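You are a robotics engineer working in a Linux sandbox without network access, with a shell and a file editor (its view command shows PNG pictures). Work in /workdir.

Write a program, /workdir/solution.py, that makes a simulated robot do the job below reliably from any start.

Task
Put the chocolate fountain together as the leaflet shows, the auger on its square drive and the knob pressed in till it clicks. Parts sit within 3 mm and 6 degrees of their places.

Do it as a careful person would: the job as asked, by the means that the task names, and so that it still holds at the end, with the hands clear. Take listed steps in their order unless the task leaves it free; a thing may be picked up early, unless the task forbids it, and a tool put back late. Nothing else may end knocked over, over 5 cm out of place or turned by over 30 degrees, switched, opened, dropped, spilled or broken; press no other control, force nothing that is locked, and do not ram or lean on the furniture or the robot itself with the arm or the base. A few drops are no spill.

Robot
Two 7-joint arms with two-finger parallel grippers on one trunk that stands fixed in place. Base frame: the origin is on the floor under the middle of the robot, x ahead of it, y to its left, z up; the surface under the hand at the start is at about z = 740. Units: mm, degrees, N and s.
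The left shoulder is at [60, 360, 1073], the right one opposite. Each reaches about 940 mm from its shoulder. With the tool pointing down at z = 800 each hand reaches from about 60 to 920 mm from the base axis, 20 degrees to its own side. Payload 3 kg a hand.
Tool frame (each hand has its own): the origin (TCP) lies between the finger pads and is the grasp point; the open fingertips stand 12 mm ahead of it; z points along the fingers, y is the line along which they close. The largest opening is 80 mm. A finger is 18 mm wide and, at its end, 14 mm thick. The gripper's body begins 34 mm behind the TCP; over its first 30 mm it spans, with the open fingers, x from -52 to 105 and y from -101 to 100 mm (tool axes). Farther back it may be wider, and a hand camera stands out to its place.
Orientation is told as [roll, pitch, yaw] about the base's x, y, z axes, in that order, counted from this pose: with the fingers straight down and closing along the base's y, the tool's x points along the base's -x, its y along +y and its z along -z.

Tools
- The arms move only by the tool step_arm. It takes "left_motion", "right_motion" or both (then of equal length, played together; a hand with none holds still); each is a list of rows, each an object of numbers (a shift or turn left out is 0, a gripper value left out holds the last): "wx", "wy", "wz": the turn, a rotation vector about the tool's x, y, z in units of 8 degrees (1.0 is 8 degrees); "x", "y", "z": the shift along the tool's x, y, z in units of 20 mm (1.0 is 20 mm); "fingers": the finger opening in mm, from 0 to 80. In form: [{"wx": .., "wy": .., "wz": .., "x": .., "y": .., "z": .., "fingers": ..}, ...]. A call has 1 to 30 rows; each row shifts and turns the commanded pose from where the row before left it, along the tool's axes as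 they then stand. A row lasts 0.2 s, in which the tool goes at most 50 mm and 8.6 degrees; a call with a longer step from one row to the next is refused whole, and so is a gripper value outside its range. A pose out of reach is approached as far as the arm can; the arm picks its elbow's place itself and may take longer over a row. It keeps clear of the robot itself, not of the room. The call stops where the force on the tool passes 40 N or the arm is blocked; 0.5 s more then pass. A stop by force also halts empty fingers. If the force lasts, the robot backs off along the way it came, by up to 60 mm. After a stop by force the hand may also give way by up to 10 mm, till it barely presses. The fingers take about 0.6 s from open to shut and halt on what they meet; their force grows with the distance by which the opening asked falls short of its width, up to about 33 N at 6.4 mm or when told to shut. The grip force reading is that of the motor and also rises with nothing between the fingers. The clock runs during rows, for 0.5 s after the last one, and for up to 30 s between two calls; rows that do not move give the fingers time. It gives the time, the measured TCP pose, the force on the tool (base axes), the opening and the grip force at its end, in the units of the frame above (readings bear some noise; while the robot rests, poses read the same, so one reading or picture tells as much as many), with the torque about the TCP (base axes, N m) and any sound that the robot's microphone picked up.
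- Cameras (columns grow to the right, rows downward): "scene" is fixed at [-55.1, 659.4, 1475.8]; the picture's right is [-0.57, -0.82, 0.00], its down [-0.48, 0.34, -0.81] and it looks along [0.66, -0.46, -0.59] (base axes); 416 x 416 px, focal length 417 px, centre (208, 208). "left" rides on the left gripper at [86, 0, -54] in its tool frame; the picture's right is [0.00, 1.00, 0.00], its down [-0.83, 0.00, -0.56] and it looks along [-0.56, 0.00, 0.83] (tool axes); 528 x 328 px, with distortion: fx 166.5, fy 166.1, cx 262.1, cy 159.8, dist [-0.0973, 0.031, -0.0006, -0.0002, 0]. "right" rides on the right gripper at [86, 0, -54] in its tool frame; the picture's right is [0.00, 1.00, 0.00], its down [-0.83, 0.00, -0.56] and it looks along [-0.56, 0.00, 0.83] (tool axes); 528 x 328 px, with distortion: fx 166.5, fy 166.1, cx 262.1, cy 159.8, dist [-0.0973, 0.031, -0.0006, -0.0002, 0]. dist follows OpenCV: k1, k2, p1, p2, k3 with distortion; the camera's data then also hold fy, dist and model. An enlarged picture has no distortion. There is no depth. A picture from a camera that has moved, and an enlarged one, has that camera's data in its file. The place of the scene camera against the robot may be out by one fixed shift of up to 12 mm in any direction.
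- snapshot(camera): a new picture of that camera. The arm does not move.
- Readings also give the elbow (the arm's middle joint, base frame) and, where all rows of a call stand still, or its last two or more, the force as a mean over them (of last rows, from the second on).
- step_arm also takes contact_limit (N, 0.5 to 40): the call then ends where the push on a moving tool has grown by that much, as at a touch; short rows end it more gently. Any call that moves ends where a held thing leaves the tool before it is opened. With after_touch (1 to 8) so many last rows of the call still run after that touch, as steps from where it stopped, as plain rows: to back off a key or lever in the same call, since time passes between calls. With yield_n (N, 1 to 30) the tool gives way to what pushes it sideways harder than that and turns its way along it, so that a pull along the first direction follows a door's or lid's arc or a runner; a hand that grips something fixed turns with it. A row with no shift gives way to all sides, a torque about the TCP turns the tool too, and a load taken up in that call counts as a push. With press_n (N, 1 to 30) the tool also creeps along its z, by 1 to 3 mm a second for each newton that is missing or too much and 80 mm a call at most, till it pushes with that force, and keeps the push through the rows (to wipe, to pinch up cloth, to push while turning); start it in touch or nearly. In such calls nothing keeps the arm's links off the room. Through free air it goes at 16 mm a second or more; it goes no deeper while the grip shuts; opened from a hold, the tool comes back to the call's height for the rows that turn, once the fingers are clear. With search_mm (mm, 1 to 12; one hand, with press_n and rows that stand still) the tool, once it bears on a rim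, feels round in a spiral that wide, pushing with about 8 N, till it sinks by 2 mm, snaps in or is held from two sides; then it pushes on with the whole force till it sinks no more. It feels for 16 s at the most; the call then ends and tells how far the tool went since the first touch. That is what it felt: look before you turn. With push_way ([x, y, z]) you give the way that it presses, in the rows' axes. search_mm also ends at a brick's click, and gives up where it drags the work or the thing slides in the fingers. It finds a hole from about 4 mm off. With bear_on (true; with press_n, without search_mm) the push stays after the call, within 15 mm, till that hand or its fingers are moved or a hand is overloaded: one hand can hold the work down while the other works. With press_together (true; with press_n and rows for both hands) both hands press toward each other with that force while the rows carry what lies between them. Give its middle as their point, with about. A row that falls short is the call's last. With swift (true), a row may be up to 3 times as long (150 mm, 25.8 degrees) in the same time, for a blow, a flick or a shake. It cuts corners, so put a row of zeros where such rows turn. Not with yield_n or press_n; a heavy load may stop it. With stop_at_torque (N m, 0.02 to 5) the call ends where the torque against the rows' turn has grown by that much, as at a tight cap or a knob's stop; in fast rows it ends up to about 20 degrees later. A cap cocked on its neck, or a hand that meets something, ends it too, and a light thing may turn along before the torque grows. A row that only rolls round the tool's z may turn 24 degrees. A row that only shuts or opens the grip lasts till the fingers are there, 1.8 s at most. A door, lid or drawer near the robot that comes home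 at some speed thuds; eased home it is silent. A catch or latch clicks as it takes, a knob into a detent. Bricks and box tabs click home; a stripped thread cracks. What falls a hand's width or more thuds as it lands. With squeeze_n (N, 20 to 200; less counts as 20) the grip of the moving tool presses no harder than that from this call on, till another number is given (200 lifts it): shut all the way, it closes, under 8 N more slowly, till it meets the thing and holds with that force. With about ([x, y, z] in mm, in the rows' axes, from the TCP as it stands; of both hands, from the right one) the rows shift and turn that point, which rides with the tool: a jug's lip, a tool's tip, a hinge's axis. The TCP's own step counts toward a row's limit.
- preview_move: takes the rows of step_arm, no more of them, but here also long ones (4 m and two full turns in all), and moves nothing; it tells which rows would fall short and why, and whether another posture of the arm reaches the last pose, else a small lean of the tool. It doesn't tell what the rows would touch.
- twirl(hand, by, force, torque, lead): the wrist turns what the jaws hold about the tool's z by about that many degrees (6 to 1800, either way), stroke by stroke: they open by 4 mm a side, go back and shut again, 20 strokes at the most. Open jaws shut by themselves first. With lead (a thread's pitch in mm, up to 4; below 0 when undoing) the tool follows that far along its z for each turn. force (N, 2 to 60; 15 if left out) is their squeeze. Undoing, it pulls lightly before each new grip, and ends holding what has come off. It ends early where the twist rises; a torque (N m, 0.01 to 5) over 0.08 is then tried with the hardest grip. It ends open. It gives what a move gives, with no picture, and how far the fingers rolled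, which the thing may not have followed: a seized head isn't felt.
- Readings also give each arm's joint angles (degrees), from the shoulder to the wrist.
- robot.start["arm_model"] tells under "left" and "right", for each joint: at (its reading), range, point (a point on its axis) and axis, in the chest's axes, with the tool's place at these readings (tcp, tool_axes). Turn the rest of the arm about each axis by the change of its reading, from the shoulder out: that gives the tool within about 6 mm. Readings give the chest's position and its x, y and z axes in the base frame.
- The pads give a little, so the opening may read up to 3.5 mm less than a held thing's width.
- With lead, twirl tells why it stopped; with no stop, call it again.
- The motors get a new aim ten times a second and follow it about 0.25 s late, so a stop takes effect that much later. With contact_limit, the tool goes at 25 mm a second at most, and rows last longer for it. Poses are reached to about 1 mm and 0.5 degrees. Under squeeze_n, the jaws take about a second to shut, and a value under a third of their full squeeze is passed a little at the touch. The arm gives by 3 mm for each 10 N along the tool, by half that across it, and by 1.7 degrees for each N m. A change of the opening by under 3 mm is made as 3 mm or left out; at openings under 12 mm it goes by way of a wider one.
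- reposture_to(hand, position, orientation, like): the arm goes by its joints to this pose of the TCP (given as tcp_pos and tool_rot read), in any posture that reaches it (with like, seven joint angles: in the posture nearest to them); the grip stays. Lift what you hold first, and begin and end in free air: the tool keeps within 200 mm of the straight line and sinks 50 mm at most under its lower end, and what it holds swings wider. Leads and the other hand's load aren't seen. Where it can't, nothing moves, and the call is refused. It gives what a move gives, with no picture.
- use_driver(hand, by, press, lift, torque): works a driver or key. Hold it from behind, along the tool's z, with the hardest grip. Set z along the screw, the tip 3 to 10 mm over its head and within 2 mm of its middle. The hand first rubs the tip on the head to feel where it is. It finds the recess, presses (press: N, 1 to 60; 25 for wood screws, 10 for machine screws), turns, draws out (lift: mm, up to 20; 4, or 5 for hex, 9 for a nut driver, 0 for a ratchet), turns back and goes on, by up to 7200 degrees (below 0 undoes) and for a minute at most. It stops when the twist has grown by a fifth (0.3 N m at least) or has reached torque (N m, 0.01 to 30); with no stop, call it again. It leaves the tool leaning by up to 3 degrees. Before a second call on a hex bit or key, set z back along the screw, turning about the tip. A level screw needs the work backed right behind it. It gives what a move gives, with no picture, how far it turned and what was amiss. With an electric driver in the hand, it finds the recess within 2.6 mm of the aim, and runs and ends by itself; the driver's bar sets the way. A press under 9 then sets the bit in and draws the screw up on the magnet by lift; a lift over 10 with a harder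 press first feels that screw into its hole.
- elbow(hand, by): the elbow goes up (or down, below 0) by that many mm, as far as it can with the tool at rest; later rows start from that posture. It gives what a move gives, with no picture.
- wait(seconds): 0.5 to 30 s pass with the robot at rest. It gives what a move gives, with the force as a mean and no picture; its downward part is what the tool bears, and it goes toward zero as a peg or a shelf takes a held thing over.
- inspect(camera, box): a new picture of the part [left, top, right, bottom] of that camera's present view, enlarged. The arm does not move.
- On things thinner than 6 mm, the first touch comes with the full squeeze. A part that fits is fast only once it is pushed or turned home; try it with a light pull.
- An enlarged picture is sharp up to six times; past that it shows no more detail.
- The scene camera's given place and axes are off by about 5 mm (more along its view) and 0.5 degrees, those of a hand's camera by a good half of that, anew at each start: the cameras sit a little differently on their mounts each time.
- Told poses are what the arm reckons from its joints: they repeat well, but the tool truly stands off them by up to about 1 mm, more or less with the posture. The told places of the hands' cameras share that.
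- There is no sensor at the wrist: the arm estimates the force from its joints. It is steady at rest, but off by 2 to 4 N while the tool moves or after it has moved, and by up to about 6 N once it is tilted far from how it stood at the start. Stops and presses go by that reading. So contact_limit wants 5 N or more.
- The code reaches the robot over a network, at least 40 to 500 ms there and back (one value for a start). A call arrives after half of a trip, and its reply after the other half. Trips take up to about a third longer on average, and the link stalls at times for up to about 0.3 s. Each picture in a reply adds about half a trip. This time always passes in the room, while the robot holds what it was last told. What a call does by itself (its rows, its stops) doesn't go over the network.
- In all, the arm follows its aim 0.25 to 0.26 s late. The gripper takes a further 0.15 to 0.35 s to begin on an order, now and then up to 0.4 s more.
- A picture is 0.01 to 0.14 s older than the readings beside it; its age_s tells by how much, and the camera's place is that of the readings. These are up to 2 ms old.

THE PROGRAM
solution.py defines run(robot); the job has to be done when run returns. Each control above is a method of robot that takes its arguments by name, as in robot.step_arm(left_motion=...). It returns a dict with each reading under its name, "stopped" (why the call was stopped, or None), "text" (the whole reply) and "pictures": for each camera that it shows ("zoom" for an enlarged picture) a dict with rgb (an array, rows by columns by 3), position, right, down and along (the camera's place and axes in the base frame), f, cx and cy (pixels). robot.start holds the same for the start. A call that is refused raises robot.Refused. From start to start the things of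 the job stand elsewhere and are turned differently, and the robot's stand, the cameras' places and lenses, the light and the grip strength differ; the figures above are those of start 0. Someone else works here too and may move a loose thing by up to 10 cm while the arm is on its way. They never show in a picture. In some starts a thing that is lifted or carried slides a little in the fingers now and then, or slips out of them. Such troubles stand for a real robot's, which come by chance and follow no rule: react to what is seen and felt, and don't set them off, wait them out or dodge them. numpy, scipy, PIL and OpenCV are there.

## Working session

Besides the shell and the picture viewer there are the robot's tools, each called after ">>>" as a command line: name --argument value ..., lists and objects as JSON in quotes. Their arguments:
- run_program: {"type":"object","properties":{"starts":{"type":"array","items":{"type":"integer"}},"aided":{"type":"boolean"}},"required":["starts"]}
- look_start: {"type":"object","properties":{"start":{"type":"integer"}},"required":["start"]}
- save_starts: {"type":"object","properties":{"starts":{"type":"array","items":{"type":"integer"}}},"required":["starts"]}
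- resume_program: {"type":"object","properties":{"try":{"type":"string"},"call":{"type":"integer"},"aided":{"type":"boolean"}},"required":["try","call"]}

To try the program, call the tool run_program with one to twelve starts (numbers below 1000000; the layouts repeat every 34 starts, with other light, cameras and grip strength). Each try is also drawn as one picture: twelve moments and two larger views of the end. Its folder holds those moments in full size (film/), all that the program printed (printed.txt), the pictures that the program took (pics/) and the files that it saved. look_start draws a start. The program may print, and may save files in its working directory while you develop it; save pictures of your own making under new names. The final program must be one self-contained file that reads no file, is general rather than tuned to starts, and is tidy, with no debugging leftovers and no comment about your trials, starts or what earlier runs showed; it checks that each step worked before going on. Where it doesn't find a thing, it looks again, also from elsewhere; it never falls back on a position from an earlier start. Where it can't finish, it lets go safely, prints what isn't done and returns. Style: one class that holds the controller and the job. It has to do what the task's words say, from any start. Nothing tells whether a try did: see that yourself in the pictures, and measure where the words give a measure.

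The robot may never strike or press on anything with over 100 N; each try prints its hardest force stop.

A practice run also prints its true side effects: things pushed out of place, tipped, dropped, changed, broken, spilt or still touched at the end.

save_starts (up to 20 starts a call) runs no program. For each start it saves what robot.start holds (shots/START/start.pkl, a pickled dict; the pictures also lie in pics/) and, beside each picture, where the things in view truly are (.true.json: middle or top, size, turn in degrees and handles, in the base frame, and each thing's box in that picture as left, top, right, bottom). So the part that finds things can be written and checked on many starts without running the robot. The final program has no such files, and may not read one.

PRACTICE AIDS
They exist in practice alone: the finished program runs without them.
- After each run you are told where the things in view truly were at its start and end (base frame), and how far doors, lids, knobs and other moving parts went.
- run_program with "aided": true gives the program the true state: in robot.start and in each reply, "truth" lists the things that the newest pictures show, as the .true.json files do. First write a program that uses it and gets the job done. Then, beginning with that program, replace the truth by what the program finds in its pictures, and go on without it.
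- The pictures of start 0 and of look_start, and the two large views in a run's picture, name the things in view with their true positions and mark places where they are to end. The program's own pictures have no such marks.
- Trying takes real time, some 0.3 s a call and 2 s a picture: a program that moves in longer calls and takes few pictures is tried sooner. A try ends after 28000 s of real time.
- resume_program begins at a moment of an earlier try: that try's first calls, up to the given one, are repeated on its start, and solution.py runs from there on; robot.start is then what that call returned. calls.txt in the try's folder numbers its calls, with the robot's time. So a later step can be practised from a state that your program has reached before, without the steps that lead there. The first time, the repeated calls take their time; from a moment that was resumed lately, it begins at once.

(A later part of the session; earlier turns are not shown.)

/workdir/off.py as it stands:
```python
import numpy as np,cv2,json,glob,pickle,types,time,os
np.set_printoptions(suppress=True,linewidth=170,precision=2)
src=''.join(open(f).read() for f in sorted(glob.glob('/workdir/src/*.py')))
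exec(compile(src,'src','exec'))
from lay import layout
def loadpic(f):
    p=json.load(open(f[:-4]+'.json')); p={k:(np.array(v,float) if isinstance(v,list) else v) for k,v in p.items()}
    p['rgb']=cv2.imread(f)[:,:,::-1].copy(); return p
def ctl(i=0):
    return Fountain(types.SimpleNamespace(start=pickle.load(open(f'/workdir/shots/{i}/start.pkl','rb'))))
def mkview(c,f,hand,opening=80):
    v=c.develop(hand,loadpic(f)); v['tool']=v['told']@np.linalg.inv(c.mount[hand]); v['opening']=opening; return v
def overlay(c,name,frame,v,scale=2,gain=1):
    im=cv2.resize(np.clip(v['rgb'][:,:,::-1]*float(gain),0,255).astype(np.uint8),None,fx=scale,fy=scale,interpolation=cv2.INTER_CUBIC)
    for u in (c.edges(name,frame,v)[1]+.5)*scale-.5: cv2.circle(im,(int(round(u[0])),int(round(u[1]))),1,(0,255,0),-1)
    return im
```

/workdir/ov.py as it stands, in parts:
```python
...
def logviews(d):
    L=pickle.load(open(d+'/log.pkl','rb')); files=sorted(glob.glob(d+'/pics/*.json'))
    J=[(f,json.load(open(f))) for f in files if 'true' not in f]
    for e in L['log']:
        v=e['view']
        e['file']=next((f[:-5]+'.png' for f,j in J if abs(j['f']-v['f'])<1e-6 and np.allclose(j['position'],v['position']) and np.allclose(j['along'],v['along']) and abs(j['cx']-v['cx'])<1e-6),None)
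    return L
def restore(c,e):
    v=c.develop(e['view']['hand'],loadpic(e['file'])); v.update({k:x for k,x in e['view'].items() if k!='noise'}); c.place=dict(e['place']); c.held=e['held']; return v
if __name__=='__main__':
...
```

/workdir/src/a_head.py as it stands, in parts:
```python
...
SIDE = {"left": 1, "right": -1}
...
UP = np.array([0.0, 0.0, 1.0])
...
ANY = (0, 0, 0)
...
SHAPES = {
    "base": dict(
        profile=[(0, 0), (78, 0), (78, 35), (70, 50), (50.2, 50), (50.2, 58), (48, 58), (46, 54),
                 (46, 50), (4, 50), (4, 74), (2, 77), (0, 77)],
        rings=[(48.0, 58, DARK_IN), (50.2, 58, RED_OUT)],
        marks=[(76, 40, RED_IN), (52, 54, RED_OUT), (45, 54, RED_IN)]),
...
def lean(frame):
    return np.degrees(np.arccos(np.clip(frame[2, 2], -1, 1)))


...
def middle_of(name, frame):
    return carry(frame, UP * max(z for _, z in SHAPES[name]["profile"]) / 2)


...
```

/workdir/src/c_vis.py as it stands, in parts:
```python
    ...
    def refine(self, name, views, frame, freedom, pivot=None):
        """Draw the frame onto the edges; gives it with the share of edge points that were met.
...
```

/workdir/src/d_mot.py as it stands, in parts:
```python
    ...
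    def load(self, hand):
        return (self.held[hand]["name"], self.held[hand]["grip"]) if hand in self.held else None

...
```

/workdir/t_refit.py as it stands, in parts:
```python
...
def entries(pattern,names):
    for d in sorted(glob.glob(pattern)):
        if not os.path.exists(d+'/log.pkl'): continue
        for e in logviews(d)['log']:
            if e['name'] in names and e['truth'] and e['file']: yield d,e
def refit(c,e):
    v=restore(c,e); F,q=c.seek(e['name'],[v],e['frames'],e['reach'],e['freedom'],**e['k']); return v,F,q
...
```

View /tmp/m.png

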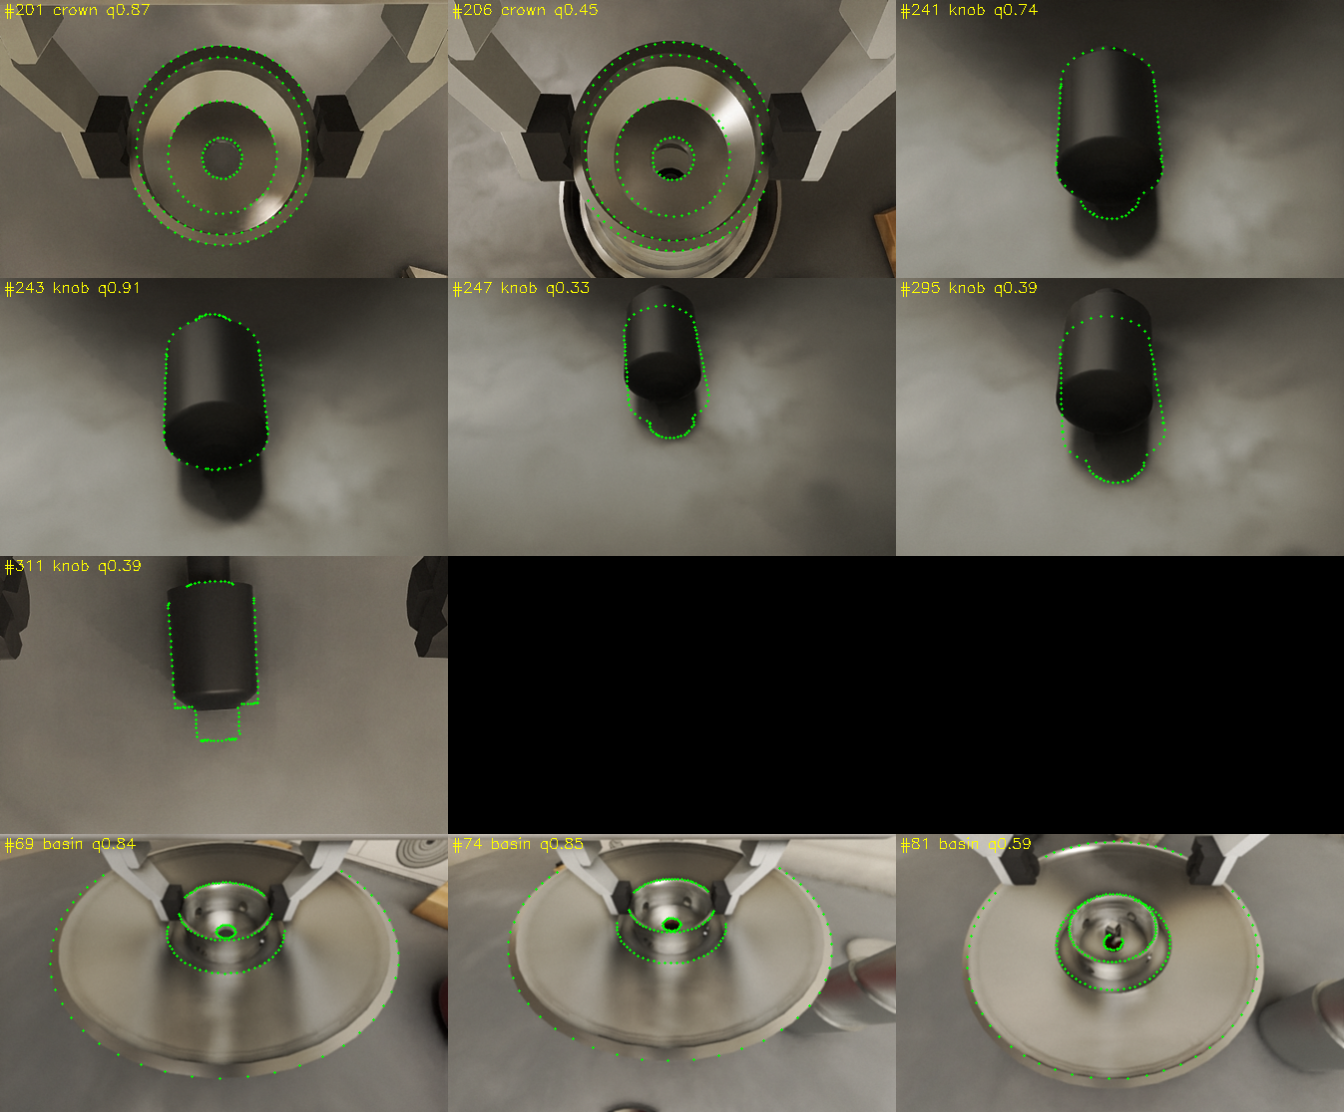

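```bash
cd /workdir && cat > t_var.py <<'EOF'
from t_refit import *
from multiprocessing import Pool
def near(e,lim=14):
    return min(np.linalg.norm(middle_of(e['name'],f)-e['truth']['centre']) for f in e['frames'])<min(lim,1.3*e['reach']+4)
def evaluate(name,variants,pattern='runs/0[1-9][0-9]*',show=2.2,first=16):
    E=[(d,e) for d,e in entries(pattern,[name]) if near(e) and int(d[5:8])>=first and e['freedom'][2]<5 and e['truth'].get('n',e['n'])>=e['n']-1]
    base=dict(SHAPES[name]); c=ctl(0); c.lost=set()
    for label,ch in variants.items():
        SHAPES[name]=dict(base,**ch); R=[]; bad=[]
        for d,e in E:
            v,F,q=refit(c,e); err=middle_of(name,F)-e['truth']['centre']
            kind='H' if any(h['name']==name for h in e['held'].values()) else 'C' if F[2,3]>780 else 'T'
            R.append((kind,q,np.hypot(*err[:2]),err[2],abs(lean(F)-e['truth'].get('tilt',0))))
            if np.linalg.norm(err)>show+1 or q<SHAPES[name].get('enough',.55)+.05: bad.append(f"{d[5:8]}_{d.split('start')[1]}#{e['n']}{kind} q{q:.2f} e{np.linalg.norm(err):.1f}")
        s=''
        for k in 'THC':
            A=np.array([r[1:] for r in R if r[0]==k])
            if len(A): s+=f" {k}{len(A)}: q{A[:,0].mean():.2f}/{A[:,0].min():.2f} xy{A[:,1].mean():.2f}/{A[:,1].max():.1f} z{A[:,2].mean():.2f}/{abs(A[:,2]).max():.1f} l{A[:,3].max():.1f}"
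        print(name,label,s,'|',', '.join(bad[:6]),flush=True)
    SHAPES[name]=base
if __name__=='__main__':
    B=SHAPES['basin']['rings']; C=SHAPES['crown']['rings']
    evaluate('basin',{'old':{},'+85':dict(rings=B+[(85.2,34,ANY)]),'+85+27.8':dict(rings=B+[(85.2,34,ANY),(27.8,26,ANY)]),
       '+85+27.8+84':dict(rings=B+[(85.2,34,ANY),(27.8,26,ANY),(84,30,ANY)]),'+85+27.8+88low':dict(rings=B+[(85.2,34,ANY),(27.8,26,ANY),(88.2,28,ANY)]),
       '85+27.8-7':dict(rings=[B[0],B[1],B[3],(85.2,34,ANY),(27.8,26,ANY)])})
    evaluate('crown',{'old':{},'+25/19':dict(rings=C+[(25,19,ANY)]),'+25/19+28/19':dict(rings=C+[(25,19,ANY),(28.1,19,ANY)]),
       '+wall':dict(rings=C+[(25,19,ANY),(28.1,19,ANY)],walls=[(28.1,19,27,ANY),(20,0,12,ANY)])})
EOF
sed -i "s/c.place=dict(e\['place'\]); c.held=e\['held'\]; return v/c.place=dict(e['place']); c.held=e['held']; c.lost=set(); c.stack=['base'] if e['name']!='base' else []; return v/" ov.py
timeout 570 python3 t_var.py
```

```text
basin old  T25: q0.81/0.48 xy1.59/3.9 z0.03/0.1 l0.0 H19: q0.84/0.68 xy0.73/1.5 z0.97/2.7 l0.5 C21: q0.80/0.60 xy2.20/4.2 z-0.08/0.7 l1.0 | 016_6#58T q0.58 e3.9, 016_6#72T q0.55 e1.4, 016_6#74T q0.50 e1.7, 016_6#76T q0.55 e3.7, 016_6#84T q0.58 e3.4, 016_6#106C q0.62 e4.1
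basin +85  T25: q0.76/0.44 xy1.16/2.2 z0.03/0.1 l0.0 H19: q0.84/0.73 xy0.74/1.5 z0.92/2.6 l0.5 C21: q0.82/0.55 xy1.28/3.9 z0.67/1.9 l1.1 | 016_6#58T q0.47 e1.7, 016_6#72T q0.56 e1.5, 016_6#74T q0.45 e1.2, 016_6#76T q0.47 e1.0, 016_6#84T q0.47 e1.7, 016_6#106C q0.55 e3.9
basin +85+27.8  T25: q0.73/0.46 xy1.12/1.8 z0.03/0.1 l0.0 H19: q0.78/0.66 xy0.74/1.6 z0.91/2.7 l0.5 C21: q0.69/0.49 xy2.42/4.8 z0.02/0.6 l1.0 | 016_6#58T q0.52 e1.7, 016_6#72T q0.57 e1.3, 016_6#74T q0.55 e1.6, 016_6#76T q0.50 e1.6, 016_6#84T q0.46 e1.3, 016_6#106C q0.50 e3.9
basin +85+27.8+84  T25: q0.67/0.44 xy1.30/3.9 z0.03/0.1 l0.0 H19: q0.68/0.56 xy0.74/1.6 z0.92/2.7 l0.5 C21: q0.65/0.45 xy2.45/5.0 z-0.04/0.7 l0.8 | 016_3#62H q0.56 e0.7, 016_3#67H q0.60 e1.5, 016_6#58T q0.46 e3.9, 016_6#72T q0.54 e1.4, 016_6#74T q0.50 e1.8, 016_6#76T q0.47 e1.3
basin +85+27.8+88low  T25: q0.72/0.45 xy0.99/1.8 z0.03/0.1 l0.0 H19: q0.77/0.66 xy0.74/1.6 z0.91/2.7 l0.5 C21: q0.70/0.50 xy2.40/4.8 z0.04/0.6 l0.9 | 016_6#58T q0.50 e1.1, 016_6#72T q0.55 e1.3, 016_6#74T q0.49 e1.1, 016_6#76T q0.51 e1.0, 016_6#84T q0.49 e0.9, 016_6#106C q0.54 e3.8
basin 85+27.8-7  T25: q0.71/0.47 xy1.29/3.7 z0.03/0.1 l0.0 H19: q0.78/0.69 xy0.74/1.6 z0.92/2.7 l0.5 C21: q0.69/0.49 xy2.40/4.8 z0.08/0.6 l0.9 | 016_6#58T q0.47 e1.7, 016_6#72T q0.54 e1.3, 016_6#74T q0.48 e1.5, 016_6#76T q0.48 e1.0, 016_6#84T q0.52 e3.4, 016_6#106C q0.53 e3.9
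crown old  T15: q0.90/0.82 xy1.10/2.5 z0.54/0.7 l0.0 H15: q0.81/0.45 xy1.09/3.2 z0.10/1.7 l3.0 C8: q0.92/0.86 xy0.78/1.1 z0.70/1.1 l0.2 | 019_16#201H q0.87 e3.3, 019_16#206H q0.45 e3.1, 019_16#207H q0.46 e3.1
crown +25/19  T15: q0.90/0.80 xy1.10/2.5 z0.54/0.7 l0.0 H15: q0.80/0.32 xy0.99/3.2 z0.59/5.5 l4.1 C8: q0.91/0.86 xy0.78/1.1 z0.71/1.1 l0.2 | 019_16#201H q0.88 e3.4, 019_16#206H q0.42 e3.2, 019_16#207H q0.32 e5.6
crown +25/19+28/19  T15: q0.84/0.69 xy1.09/2.5 z0.55/0.7 l0.0 H15: q0.72/0.30 xy0.98/3.3 z0.61/5.5 l4.0 C8: q0.84/0.79 xy0.77/1.2 z0.74/1.1 l0.2 | 019_16#201H q0.85 e3.4, 019_16#206H q0.42 e3.2, 019_16#207H q0.30 e5.6
crown +wall  T15: q0.84/0.72 xy1.09/2.5 z0.54/0.7 l0.0 H15: q0.71/0.30 xy1.05/3.3 z0.60/5.5 l4.0 C8: q0.83/0.80 xy0.78/1.2 z0.73/1.1 l0.2 | 019_16#201H q0.85 e3.4, 019_16#206H q0.42 e3.2, 019_16#207H q0.30 e5.6
```

```bash
cd /workdir && python3 - <<'EOF'
from t_var import *
c=ctl(0); ims=[]
SHAPES['basin']['rings']+=[(85.2,34,ANY)]
for d,n,mode in (('runs/016_start6',74,'F'),('runs/016_start6',106,'F'),('runs/019_start16',206,'init'),('runs/019_start16',201,'F')):
    e=[e for e in logviews(d)['log'] if e['n']==n][0]; v,F,q=refit(c,e)
    if mode=='init': F,q=c.refine(e['name'],[v],e['frames'][4],e['freedom'],e['k'].get('pivot'))
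    print(n,q,v['noise'],v['rgb'].shape,v['f'],middle_of(e['name'],F)-e['truth']['centre'])
    o=overlay(c,e['name'],F,v,1.4,max(1,100/v['rgb'].mean()))[::-1,::-1]; ims.append(cv2.resize(o,(740,500)))
cv2.imwrite('/tmp/m.png',np.vstack([np.hstack(ims[:2]),np.hstack(ims[2:])]))
EOF
```

```text
74 0.4503311258278146 0.8 (328, 528, 3) 250.3 [-0.49  1.07  0.06]
106 0.5543478260869565 0.8 (328, 528, 3) 238.2 [2.36 3.07 0.01]
206 0.7967914438502673 1.0304718017578125 (328, 528, 3) 422.2 [-0.79  1.5   0.29]
201 0.8663101604278075 0.8144989013671875 (328, 528, 3) 398.7 [-2.17  2.36  0.92]
```

View /tmp/m.png

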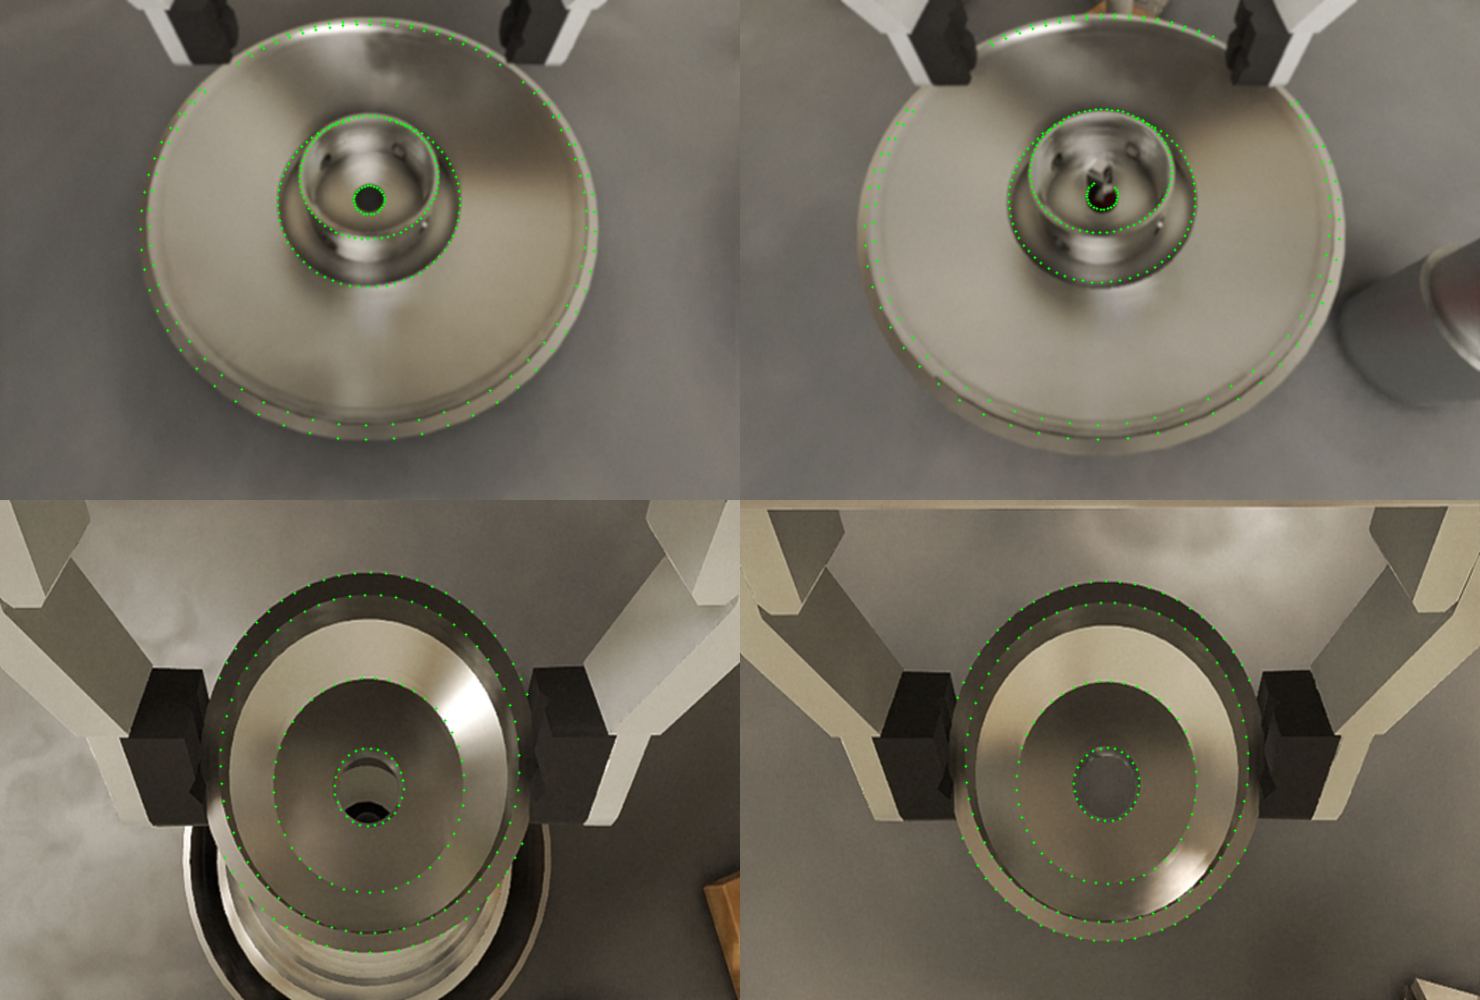

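```bash
cd /workdir && python3 - <<'EOF'
from t_var import *
c=ctl(0)
SHAPES['basin']['rings']+=[(85.2,34,ANY)]
for d in sorted(glob.glob('runs/01[69]*')):
    L=logviews(d); s=d[5:]
    for h,T in L['state']['trim'].items(): s+=f" {h[0]} {T[:3,3].round(1)} {Rotation.from_matrix(T[:3,:3]).as_rotvec(degrees=True).round(2)}"
    print(s)
    for e in [e for e in L['log'] if e['name']=='basin' and e['freedom'][2]<1][-3:]:
        v,F,q=refit(c,e); G=F
        for k in range(3): G,q2=c.refine('basin',[v],G,[5,5,5,5,5,.01])
        print('    ',e['n'],v['hand'][0],f'q{q:.2f} -> q{q2:.2f} lean {lean(G):.1f} up in cam',(G[:3,2]-UP)@v['frame'][:3,:3]*57.3,'err',middle_of('basin',G)-e['truth']['centre'])
for i in (0,6):
    P=pickle.load(open(f'shots/{i}/start.pkl','rb'))['pictures']
    for h in SIDE: print(i,h,{k:P[h][k] for k in ('f','fy','cx','cy','dist')})
EOF
```

```text
016_start0 l [-1.1 -0.1  8.2] [0.12 0.12 0.1 ] r [ 0.1  1.2 -0.4] [ 0.09 -0.04 -0.03]
     73 l q0.93 -> q0.92 lean 0.2 up in cam [-0.13  0.15  0.1 ] err [1.51 0.77 0.24]
     75 l q0.94 -> q0.95 lean 0.1 up in cam [-0.04  0.06  0.04] err [1.22 0.84 0.42]
     135 r q0.92 -> q0.93 lean 0.2 up in cam [-0.02 -0.11 -0.11] err [-0.19 -0.08 -0.73]
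016_start1 l [-1.9 -0.5 -2.8] [-0.21 -0.1  -0.05] r [-2.9  1.3 -2.7] [-0.21 -0.16 -0.05]
     38 r q0.84 -> q0.85 lean 0.1 up in cam [-0.09 -0.    0.  ] err [-0.14  1.39 -0.97]
     57 r q0.91 -> q0.91 lean 0.1 up in cam [-0.03  0.07  0.05] err [0.04 0.15 0.22]
     109 r q0.91 -> q0.92 lean 0.1 up in cam [-0.06  0.05  0.05] err [-0.58  0.26 -0.79]
016_start2 l [-1.7  1.9 -0.3] [-0.02  0.02  0.05] r [ 0.5  0.7 -7. ] [-0.04 -0.23 -0.14]
     62 l q0.91 -> q0.93 lean 0.4 up in cam [-0.37  0.01  0.01] err [ 0.39  0.61 -0.69]
     66 l q0.89 -> q0.89 lean 0.0 up in cam [-0.04  0.02  0.02] err [0.12 0.43 0.25]
     132 r q0.83 -> q0.88 lean 0.4 up in cam [-0.33  0.06  0.15] err [-1.33  0.72 -0.83]
016_start3 l [-1.4  0.8  1.8] [ 0.15 -0.08 -0.03] r [-0.9 -3.9 -4.8] [ 0.01 -0.06 -0.04]
     51 l q0.81 -> q0.81 lean 1.5 up in cam [-1.47  0.09  0.06] err [-0.67  0.05 -0.54]
     56 r q0.78 -> q0.84 lean 0.3 up in cam [-0.06 -0.23 -0.16] err [ 0.62 -1.17  0.71]
     111 r q0.89 -> q0.90 lean 0.1 up in cam [-0.05 -0.06 -0.07] err [ 0.12 -0.49 -0.34]
016_start4 l [ 0.8 -1.  -8.6] [-0.2   0.07  0.03] r [ 0.4 -3.2 -0.2] [-0.11  0.16  0.09]
     56 l q0.94 -> q0.95 lean 0.5 up in cam [-0.46  0.22  0.09] err [-0.6   1.48 -0.69]
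     60 l q0.94 -> q0.96 lean 0.3 up in cam [-0.09  0.2   0.13] err [-0.61  0.17  0.71]
     112 r q0.93 -> q0.93 lean 0.2 up in cam [-0.01  0.1   0.11] err [-1.42  1.36 -0.58]
016_start6 l [ 0.3  3.1 -7.5] [0.29 0.03 0.02] r [-1.8 -0.8 -2.7] [0.33 0.14 0.14]
     81 l q0.89 -> q0.94 lean 0.9 up in cam [-0.61 -0.6  -0.24] err [-0.69 -1.06 -1.05]
     84 r q0.47 -> q0.90 lean 0.1 up in cam [-0.13 -0.06 -0.04] err [-0.51  0.71  1.9 ]
     141 r q0.91 -> q0.92 lean 1.1 up in cam [-0.65  0.77  0.52] err [0.01 0.69 0.14]
019_start16 l [ 3.  -0.2 -3.8] [-0.15 -0.17 -0.16] r [ 0.1  1.6 -3.5] [-0.11  0.22  0.11]
     52 l q0.80 -> q0.82 lean 0.4 up in cam [-0.42  0.09  0.04] err [-0.49  1.88 -0.37]
     56 l q0.88 -> q0.90 lean 0.4 up in cam [-0.32  0.28  0.13] err [ 0.42 -0.09  0.43]
     111 l q0.90 -> q0.92 lean 1.0 up in cam [0.26 0.76 0.52] err [ 0.66  1.41 -0.02]
019_start6 l [ 0.4  3.1 -7.7] [ 0.3   0.01 -0.  ] r [-1.8 -1.1 -2.8] [0.29 0.13 0.12]
     59 r q0.46 -> q0.89 lean 0.2 up in cam [-0.07 -0.15 -0.1 ] err [-0.31  0.84  1.93]
     61 r q0.44 -> q0.89 lean 0.2 up in cam [-0.15 -0.13 -0.09] err [-0.44  0.99  2.08]
     63 r q0.52 -> q0.86 lean 0.3 up in cam [-0.19 -0.17 -0.11] err [-0.43  0.65  2.17]
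0 left {'f': 166.5, 'fy': 166.1, 'cx': 262.1, 'cy': 159.8, 'dist': array([-0.1 ,  0.03, -0.  , -0.  ,  0.  ])}
0 right {'f': 166.5, 'fy': 166.1, 'cx': 262.1, 'cy': 159.8, 'dist': array([-0.1 ,  0.03, -0.  , -0.  ,  0.  ])}
6 left {'f': 166.5, 'fy': 166.1, 'cx': 262.1, 'cy': 159.8, 'dist': array([-0.1 ,  0.03, -0.  , -0.  ,  0.  ])}
6 right {'f': 166.5, 'fy': 166.1, 'cx': 262.1, 'cy': 159.8, 'dist': array([-0.1 ,  0.03, -0.  , -0.  ,  0.  ])}
```

```bash
cd /workdir && ls && wc -l src/*.py && cat src/a_head.py src/b_geom.py
```

```text
build.sh
cal0.npy
cal0.py
dbg.py
e1.py
e2.py
e3.py
e4.py
ed.py
lay.py
layouts.txt
lg.sh
lib0.py
m1.py
m2.py
m3.py
m4.py
m5.py
m_all.py
meas.py
mk.sh
mkres.py
mock.py
mont.py
off.py
ov.py
pics
runs
shots
show.py
sm.sh
solution.py
src
start0
t_fit.py
t_knob.py
t_knob2.py
t_leaf.py
t_plan.py
t_refit.py
t_route.py
t_shift.py
t_sweep.py
t_top.py
t_var.py
t_why.py
vis0.py
  209 src/a_head.py
  125 src/b_geom.py
  257 src/c_vis.py
  136 src/d_mot.py
  153 src/e_look.py
  111 src/f_plan.py
  211 src/g_job.py
   78 src/h_top.py
 1280 total
"""Put the chocolate fountain together with two arms and their hand cameras.

Each part is found by matching its known outline to the pictures, taken by a grip that clears its
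neighbours, measured again in the fingers, lowered onto the fountain by feel and checked by eye.
Units are mm, degrees and N. A pose is [x, y, z, roll, pitch, yaw]; a frame is a 4 x 4 matrix.
"""
import itertools

import cv2
import numpy as np
from scipy.optimize import least_squares
from scipy.sparse.csgraph import dijkstra
from scipy.spatial.transform import Rotation

TABLE = 740.0
SIDE = {"left": 1, "right": -1}
OTHER = {"left": "right", "right": "left"}
DOWN = np.diag([-1.0, 1.0, -1.0, 1.0])
UP = np.array([0.0, 0.0, 1.0])
GRIP = np.array([[-1, 0, 0, 0], [0, 1, 0, 0], [0, 0, -1, 6], [0, 0, 0, 1.0]])  # the tool, from its pads' middle
PARK = {hand: np.array([340.0, 470 * side, 1080, 0, 0, 0]) for hand, side in SIDE.items()}
OPEN = 80.0
RELEASE = 10.0  # how much wider than a part the fingers open to let it go
LOOK = 65.0  # height over a grip from which the thing is measured
HOVER = 22.0  # height over the fountain at which a part is lined up
KNOB_HOLD = 33.0  # where along the knob the fingers take it
STRAY = 100.0  # how far a thing may be from where it was last seen
PITCHES = (0, -12, -24, -33, -39, -50, 15, 30, 42, 55)

# How the colour changes across an edge, going outward, as weights on red, green and blue.
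ANY = (0, 0, 0)
DARK_IN = (0.33, 0.33, 0.33)
BRIGHT_IN = (-0.33, -0.33, -0.33)
RED_IN = (-1, 1, 0)
RED_OUT = (1, -1, 0)
WOOD_IN = (-0.7, 0, 0.7)


def tier_shape(bore, rim):
    collar = bore + 3.5
    return dict(
        profile=[(bore, 16), (bore + 6, 0), (rim, 0), (rim - 1, 3), (0.6 * rim + 0.4 * collar, 13),
                 (collar, 19), (collar, 32), (bore, 32)],
        rings=[(bore, 32, DARK_IN), (collar, 32, ANY), (collar, 19, ANY)], walls=[(collar, 19, 32, ANY)],
        marks=[(bore, 32, DARK_IN), (bore, 32, DARK_IN), (rim - 4, 5, BRIGHT_IN)])


def stand_shape(half, height):
    return dict(profile=[(0, 0), (half, 0), (half, height), (0, height)], square=True,
                squares=[(half, height, ANY), (half, 0, ANY)], silhouette=WOOD_IN, marks=[(1.12 * half, height - 4, WOOD_IN)],
                blur=5, turns=range(0, 90, 3))


# Things in their own frames. profile: (radius, height) corners of the solid. rings, squares: level
# edges (radius, height, colour). walls: cylinders (radius, bottom, top, colour) whose sides show.
# marks: rings that still show in a wide picture. turns: the yaws that look different.
SHAPES = {
    "base": dict(
        profile=[(0, 0), (78, 0), (78, 35), (70, 50), (50.2, 50), (50.2, 58), (48, 58), (46, 54),
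                 (46, 50), (4, 50), (4, 74), (2, 77), (0, 77)],
        rings=[(48.0, 58, DARK_IN), (50.2, 58, RED_OUT)],
        marks=[(76, 40, RED_IN), (52, 54, RED_OUT), (45, 54, RED_IN)]),
    "drive": dict(
        profile=[(0, 50), (4, 50), (4, 74), (2.5, 77), (0, 77)], square=True,
        squares=[(2.5, 77, ANY), (4, 74, ANY)], turns=range(0, 90, 4)),
    "basin": dict(
        profile=[(7.4, 0), (46, 0), (48, 9), (88.2, 28), (88.2, 34), (85.2, 34), (84, 30),
                 (42, 11.5), (42, 4), (29.6, 4), (29.6, 26), (27.8, 26), (26, 22), (26, 4), (7.4, 4)],
        rings=[(88.2, 34, ANY), (29.6, 26, ANY), (7.4, 4, ANY), (42, 11.5, ANY)],
        marks=[(88, 34, BRIGHT_IN), (88, 34, ANY), (42, 11.5, ANY)]),
    "auger stand": dict(stand_shape(40, 22), hull=[(0, 0), (40, 0), (40, 22), (5, 22), (5, 42), (0, 42)]),
    "knob stand": stand_shape(30, 20),
    "auger": dict(
        profile=[(0, 0), (10, 0), (10, 30), (4.5, 30), (4.5, 146.5), (2, 150), (0, 150)],
        hull=[(0, 0), (10, 0), (10, 136), (4.5, 136), (4.5, 150), (0, 150)],
        rings=[(10, 0, ANY), (4.5, 146.5, ANY), (2, 150, ANY)], walls=[(10, 0, 30, ANY), (4.5, 138, 146.5, ANY)], helix=True, enough=0.4),
    "column": dict(
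        profile=[(11, 0), (25.5, 0), (25.5, 57), (22.5, 57), (22.5, 94), (19.5, 94), (19.5, 131),
                 (16.5, 131), (16.5, 167), (15.5, 168), (11, 168)],
        rings=[(11.1, 168, DARK_IN), (16.5, 167, ANY), (19.5, 130, ANY), (22.5, 93, ANY),
               (25.5, 56.8, ANY), (25.5, 0, ANY)],
        walls=[(16.5, 131, 167, ANY), (19.5, 94, 130, ANY), (22.5, 57, 93, ANY), (25.5, 0, 57, ANY)],
        marks=[(11, 168, DARK_IN), (17, 168, BRIGHT_IN)], blur=1),
    "large tier": tier_shape(23, 68),
    "middle tier": tier_shape(20, 56),
    "small tier": tier_shape(17, 44),
    "crown": dict(
        profile=[(17, 0), (20, 0), (20, 12), (28.1, 19), (28.1, 27), (25, 27), (25, 19), (18.2, 12.8),
                 (6.6, 12.8), (6, 9), (17, 9)],
        rings=[(28.1, 27, ANY), (25, 27, ANY), (6.6, 12.8, ANY), (18.2, 12.8, ANY)],
        marks=[(28, 27, BRIGHT_IN), (28, 27, BRIGHT_IN), (7, 12.8, DARK_IN)]),
    "knob": dict(
        profile=[(0, 0), (4.7, 0), (5.7, 1.2), (5.7, 9), (11, 9), (11, 35), (6, 39), (0, 39)],
        rings=[(4.7, 0, ANY), (5.7, 1.2, ANY), (11, 9, ANY), (11, 35, ANY), (6, 39, ANY)],
        walls=[(5.7, 1.2, 9, ANY), (11, 9, 35, ANY)], silhouette=ANY,
        marks=[(13, 11, DARK_IN)], blur=2.5, turns=range(0, 360, 15), enough=0.35),
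    "tub": dict(profile=[(0, 0), (57, 0), (57, 110), (0, 110)], rings=[(56, 108, RED_IN)],
                marks=[(56, 106, RED_IN)]),
}

# The leaflet's steps. onto: what the part is aimed at. seat: its foot's height over the table when
# home. entry: that height where it first meets the fountain. tip: how low the fingertips take it.
STEPS = {
    "basin": dict(onto="base", seat=50, entry=77, tip=17.3, width=59, spares=[8], pitches=(0, -10, 10)),
    "auger": dict(onto="drive", seat=54, entry=77, tip=112, width=20),
    "column": dict(onto="basin", seat=54, entry=204, tip=140, width=33),
    "large tier": dict(onto="column", seat=94, entry=222, tip=21, width=53, slides=70),
    "middle tier": dict(onto="column", seat=131.3, entry=222, tip=21, width=47, slides=35),
    "small tier": dict(onto="column", seat=168, entry=222, tip=21, width=41, slides=5),
    "crown": dict(onto="column", seat=212.7, entry=222, tip=14, width=56),
    "knob": dict(onto="crown", seat=217, entry=240, width=22, slides=4, spares=[18, 9], pitches=(45, 55)),
}
GROUND = {"auger": "auger stand"}
SOUGHT = ("base", "basin", "auger stand", "knob stand", "crown", "large tier", "middle tier",
          "small tier", "column", "tub", "knob")
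LEAFLET_HALF, LEAFLET_TOP, LEAFLET_LEAN, WALL_BEHIND = 210.0, 265.0, np.radians(30), 200.0
CELL, PAD = 0.25, 110.0


def frame_at(point, yaw=0.0, pitch=0.0, roll=0.0):
    frame = np.eye(4)
    frame[:3, :3] = Rotation.from_euler("xyz", [roll, pitch, yaw], degrees=True).as_matrix()
    frame[:3, 3] = point
    return frame


def tool_frames(poses):
    poses = np.atleast_2d(poses)
    frames = np.tile(np.eye(4), (len(poses), 1, 1))
    frames[:, :3, :3] = Rotation.from_euler("xyz", poses[:, 3:], degrees=True).as_matrix()
    frames[:, :3, 3] = poses[:, :3]
    return frames @ DOWN


def tool_frame(pose):
    return tool_frames(pose)[0]


def carry(frame, points):
    """Points given in a frame (or in each of a stack of frames), in the frame's parent."""
    origin = frame[:3, 3] if frame.ndim == 2 else frame[:, None, :3, 3]
    return np.asarray(points, float) @ np.swapaxes(frame[..., :3, :3], -1, -2) + origin


def local(frame, points):
    return (points - frame[:3, 3]) @ frame[:3, :3]


def shifted(frame, shift):
    return frame_at(shift) @ frame


def moved(pose, shift):
    return pose + np.r_[shift, 0, 0, 0]


def unit(vectors):
    return vectors / (np.linalg.norm(vectors, axis=-1, keepdims=True) + 1e-9)


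def wrap(angle, period=360.0):
    return (angle + period / 2) % period - period / 2


def heading(vector):
    return np.degrees(np.arctan2(vector[..., 1], vector[..., 0]))


def lean(frame):
    return np.degrees(np.arccos(np.clip(frame[2, 2], -1, 1)))


def radius_of(name):
    return max(radius for radius, _ in SHAPES[name]["profile"])


def middle_of(name, frame):
    return carry(frame, UP * max(z for _, z in SHAPES[name]["profile"]) / 2)


def resting(name, point, yaw):
    """A thing's frame on the table; the knob lies on its side, its peg toward yaw."""
    if name == "knob":
        return frame_at([point[0], point[1], TABLE + 11], yaw, -90) @ frame_at(-19.5 * UP)
    return frame_at([point[0], point[1], TABLE], yaw)


class Fountain:
    def __init__(self, robot):
        self.robot = robot
        self.reading = robot.start
        self.yaw = {hand: robot.start[hand + "_tool_rot"][2] for hand in SIDE}
        self.shoulder = {hand: np.add(robot.start["arm_model"][hand]["point"][1],
                                      robot.start["chest position"]) for hand in SIDE}
        self.lens = {hand: robot.start["pictures"][hand] for hand in SIDE}
        self.mount = {hand: np.linalg.inv(self.tool(hand)) @ self.camera_frame(self.lens[hand])
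                      for hand in SIDE}
        self.trim = {hand: np.eye(4) for hand in SIDE}
        self.fields = {}
        self.place = {}
        self.lost = set(SOUGHT)
        self.held = {}
        self.calibrated = set()
        self.leaflet_match = 0.5
        self.turned = {}
        self.clicked = False
        self.proof = {}
        self.stack = ["base"]

    # ---- solids and free room ----

    def field(self, name, kind):
        """Signed distance from a thing's profile, on a grid of radius and height."""
        if (name, kind) not in self.fields:
            corners = np.array(SHAPES[name].get(kind, SHAPES[name]["profile"]), float) + [0, PAD]
            width, height = ((corners.max(0) + PAD) / CELL).astype(int)
            solid = np.zeros((height, width), np.uint8)
            cv2.fillPoly(solid, [np.round(corners / CELL).astype(np.int32)], 1)
            outside, inside = (cv2.distanceTransform(m, cv2.DIST_L2, 5) for m in (1 - solid, solid))
            self.fields[name, kind] = (outside - np.maximum(inside - 1, 0)) * CELL
        return self.fields[name, kind]

    def distance(self, name, frame, points, kind="profile", spread=0.0):
        """Signed distance of the points from a thing that is taken as wider by spread."""
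        x, y, z = np.moveaxis(local(frame, points), -1, 0)
        if name == "leaflet":
            front = z * np.sin(LEAFLET_LEAN) - x * np.cos(LEAFLET_LEAN)
            return np.maximum.reduce([front, np.abs(y) - LEAFLET_HALF - 10, z - LEAFLET_TOP]) - spread
        radius = np.maximum(abs(x), abs(y)) if SHAPES[name].get("square") else np.hypot(x, y)
        field = self.field(name, kind)
        rows = np.clip((z + PAD) / CELL + 0.5, 0, field.shape[0] - 1).astype(int)
        return field[rows, np.clip((radius - spread) / CELL + 0.5, 0, field.shape[1] - 1).astype(int)]

    @staticmethod
    def hand_balls(opening):
        """The gripper and wrist as balls (x, y, z, radius) in the tool frame."""
        half, grid = opening / 2, itertools.product
        balls = [(x, s * (half + y), z, 4) for x, s, y, z in grid((-5, 0, 5), (-1, 1), (4, 10), (8, 2, -4))]
        balls += [(x, s * (half + y), z, 7) for x, s, (y, z) in grid((-4, 4), (-1, 1), ((14, -13), (19, -25)))]
        balls += [(x, y, -44, 10) for x, y in grid((-10, 0, 10), np.linspace(-92, 92, 17))]
        balls += [(0, y, z, 23) for y, z in grid(np.linspace(-82, 82, 7), (-64, -86))]
        balls += [(-38, 0, -64, 19), (-38, 0, -85, 19), (93, 0, -63, 19), (68, 0, -75, 10), (45, 0, -85, 10),
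                  (0, 0, -137, 48), (-45, 45, -130, 26), (-45, -45, -130, 26), (0, 0, -195, 56), (0, 0, -245, 52)]
        return np.array(balls, float)

    @staticmethod
    def skin(name, frame):
        """Points spread over a thing's surface."""
        corners = np.array(SHAPES[name].get("hull", SHAPES[name]["profile"]), float)
        points = []
        for a, b in zip(corners, np.roll(corners, 1, 0)):
            for radius, z in np.linspace(a, b, int(np.linalg.norm(b - a) / 18) + 1, endpoint=False):
                turn = np.linspace(0, 2 * np.pi, int(radius / 3) + 4, endpoint=False)
                points += [(radius * np.cos(t), radius * np.sin(t), z) for t in turn]
        return carry(frame, points)

    def posture(self, hand, poses):
        """Elbow and wrist for each pose, with the elbow up, and the slack left to the joints' limits."""
        poses = np.atleast_2d(poses)
        frames, shoulder = tool_frames(poses), self.shoulder[hand]
        along = frames[:, :3, 2]
        flange = frames[:, :3, 3] - 207 * along
        forearm = unit(flange - shoulder)
        for _ in range(4):
            out = unit(forearm - along * (forearm * along).sum(1, keepdims=True))
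            wrist = flange - 88 * out
            span = np.linalg.norm(wrist - shoulder, axis=1, keepdims=True)
            line = (wrist - shoulder) / span
            rise = unit(UP - line * line[:, 2:])
            part = np.clip((span ** 2 + 326.6 ** 2 - 392.8 ** 2) / (2 * span), -326.6, 326.6)
            height = np.sqrt(326.6 ** 2 - part ** 2)
            elbow = shoulder + part * line + height * rise
            dip = np.arctan2(height, span - part) + np.radians(12.1)
            forearm = np.cos(dip) * line - np.sin(dip) * rise
        twist = np.degrees(np.arctan2(-(out * frames[:, :3, 1]).sum(1), -(out * frames[:, :3, 0]).sum(1)))
        rough = poses[:, 5] - heading(wrist - shoulder)
        twist = SIDE[hand] * (rough + wrap(twist - rough))
        bend = np.degrees(np.arccos(np.clip((forearm * along).sum(1), -1, 1)))
        limits = [0.5 * (716 - span[:, 0]), 0.5 * (span[:, 0] - 230), twist + 195, 100 - twist, bend - 12, 150 - bend]
        return elbow, wrist, np.min(limits, axis=0)

    def arm_balls(self, hand, poses, opening):
        elbow, wrist, slack = self.posture(hand, poses)
        tool = self.hand_balls(opening)
        centres = carry(tool_frames(poses), tool[:, :3])
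        share = np.linspace(0, 1, 9)[None, :, None]
        forearm = wrist[:, None] * (1 - share) + elbow[:, None] * share
        return np.hstack([centres, forearm]), np.r_[tool[:, 3], np.full(9, 68.0)], slack

    def room(self, hand, poses, opening=OPEN, load=None, skip=(), floor=0.0, far=None):
        """The gap that arm and load (name, grip) leave at each pose; the joints' limits count as walls.

        The things in skip are left out, and fingers and load may come nearer to the table by floor.
        The other hand is at the pose far, or else parked.
        """
        poses = np.atleast_2d(poses)
        centres, radii, slack = self.arm_balls(hand, poses, opening)
        result, within = 3 + 2 * slack, slack > -15
        if not within.any():
            return result
        centres = centres[within]
        far_centres, far_radii, _ = self.arm_balls(OTHER[hand], PARK[OTHER[hand]] if far is None else far, OPEN)
        big, far_big = radii > 15, far_radii > 15
        apart = np.linalg.norm(centres[:, big, None] - far_centres[0, far_big], axis=-1)
        gaps = [result[within], (apart - radii[big, None] - far_radii[far_big]).min((1, 2)) - 25]
        if load:
            extra = carry(tool_frames(poses[within]), self.skin(*load))
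            centres, radii = np.hstack([centres, extra]), np.r_[radii, np.zeros(extra.shape[1])]
        gaps.append((centres[..., 2] - radii + floor * (radii < 8)).min(1) - TABLE)
        if "leaflet" in self.place:
            gaps.append(self.place["leaflet"][0, 3] + WALL_BEHIND - (centres[..., 0] + radii).max(1))
        gaps += [(self.distance(name, frame, centres, "hull", STRAY * self.astray(name)) - radii).min(1)
                 for name, frame in self.place.items() if name not in skip]
        result[within] = np.min(gaps, axis=0)
        return result

    @staticmethod
    def path(corners, stride=15.0, turn=6.0):
        """Poses along straight legs through the corners, the first corner left out."""
        legs = []
        for a, b in zip(corners, corners[1:]):
            count = max(np.linalg.norm(b[:3] - a[:3]) / stride, np.abs(b[3:] - a[3:]).sum() / turn, 1)
            legs.append(np.linspace(a, b, int(np.ceil(count)) + 1)[1:])
        return np.vstack(legs)

    def azimuth(self, hand, point):
        return float(heading(np.asarray(point[:3]) - self.shoulder[hand]))

    def pose_for(self, hand, frame):
        """A tool frame as a pose, its yaw within the turn that this wrist can make."""
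        angles = Rotation.from_matrix((frame @ DOWN)[:3, :3]).as_euler("xyz", degrees=True)
        middle = self.azimuth(hand, frame[:3, 3]) - 47 * SIDE[hand]
        return np.r_[frame[:3, 3], angles[:2], middle + wrap(angles[2] - middle)]
```

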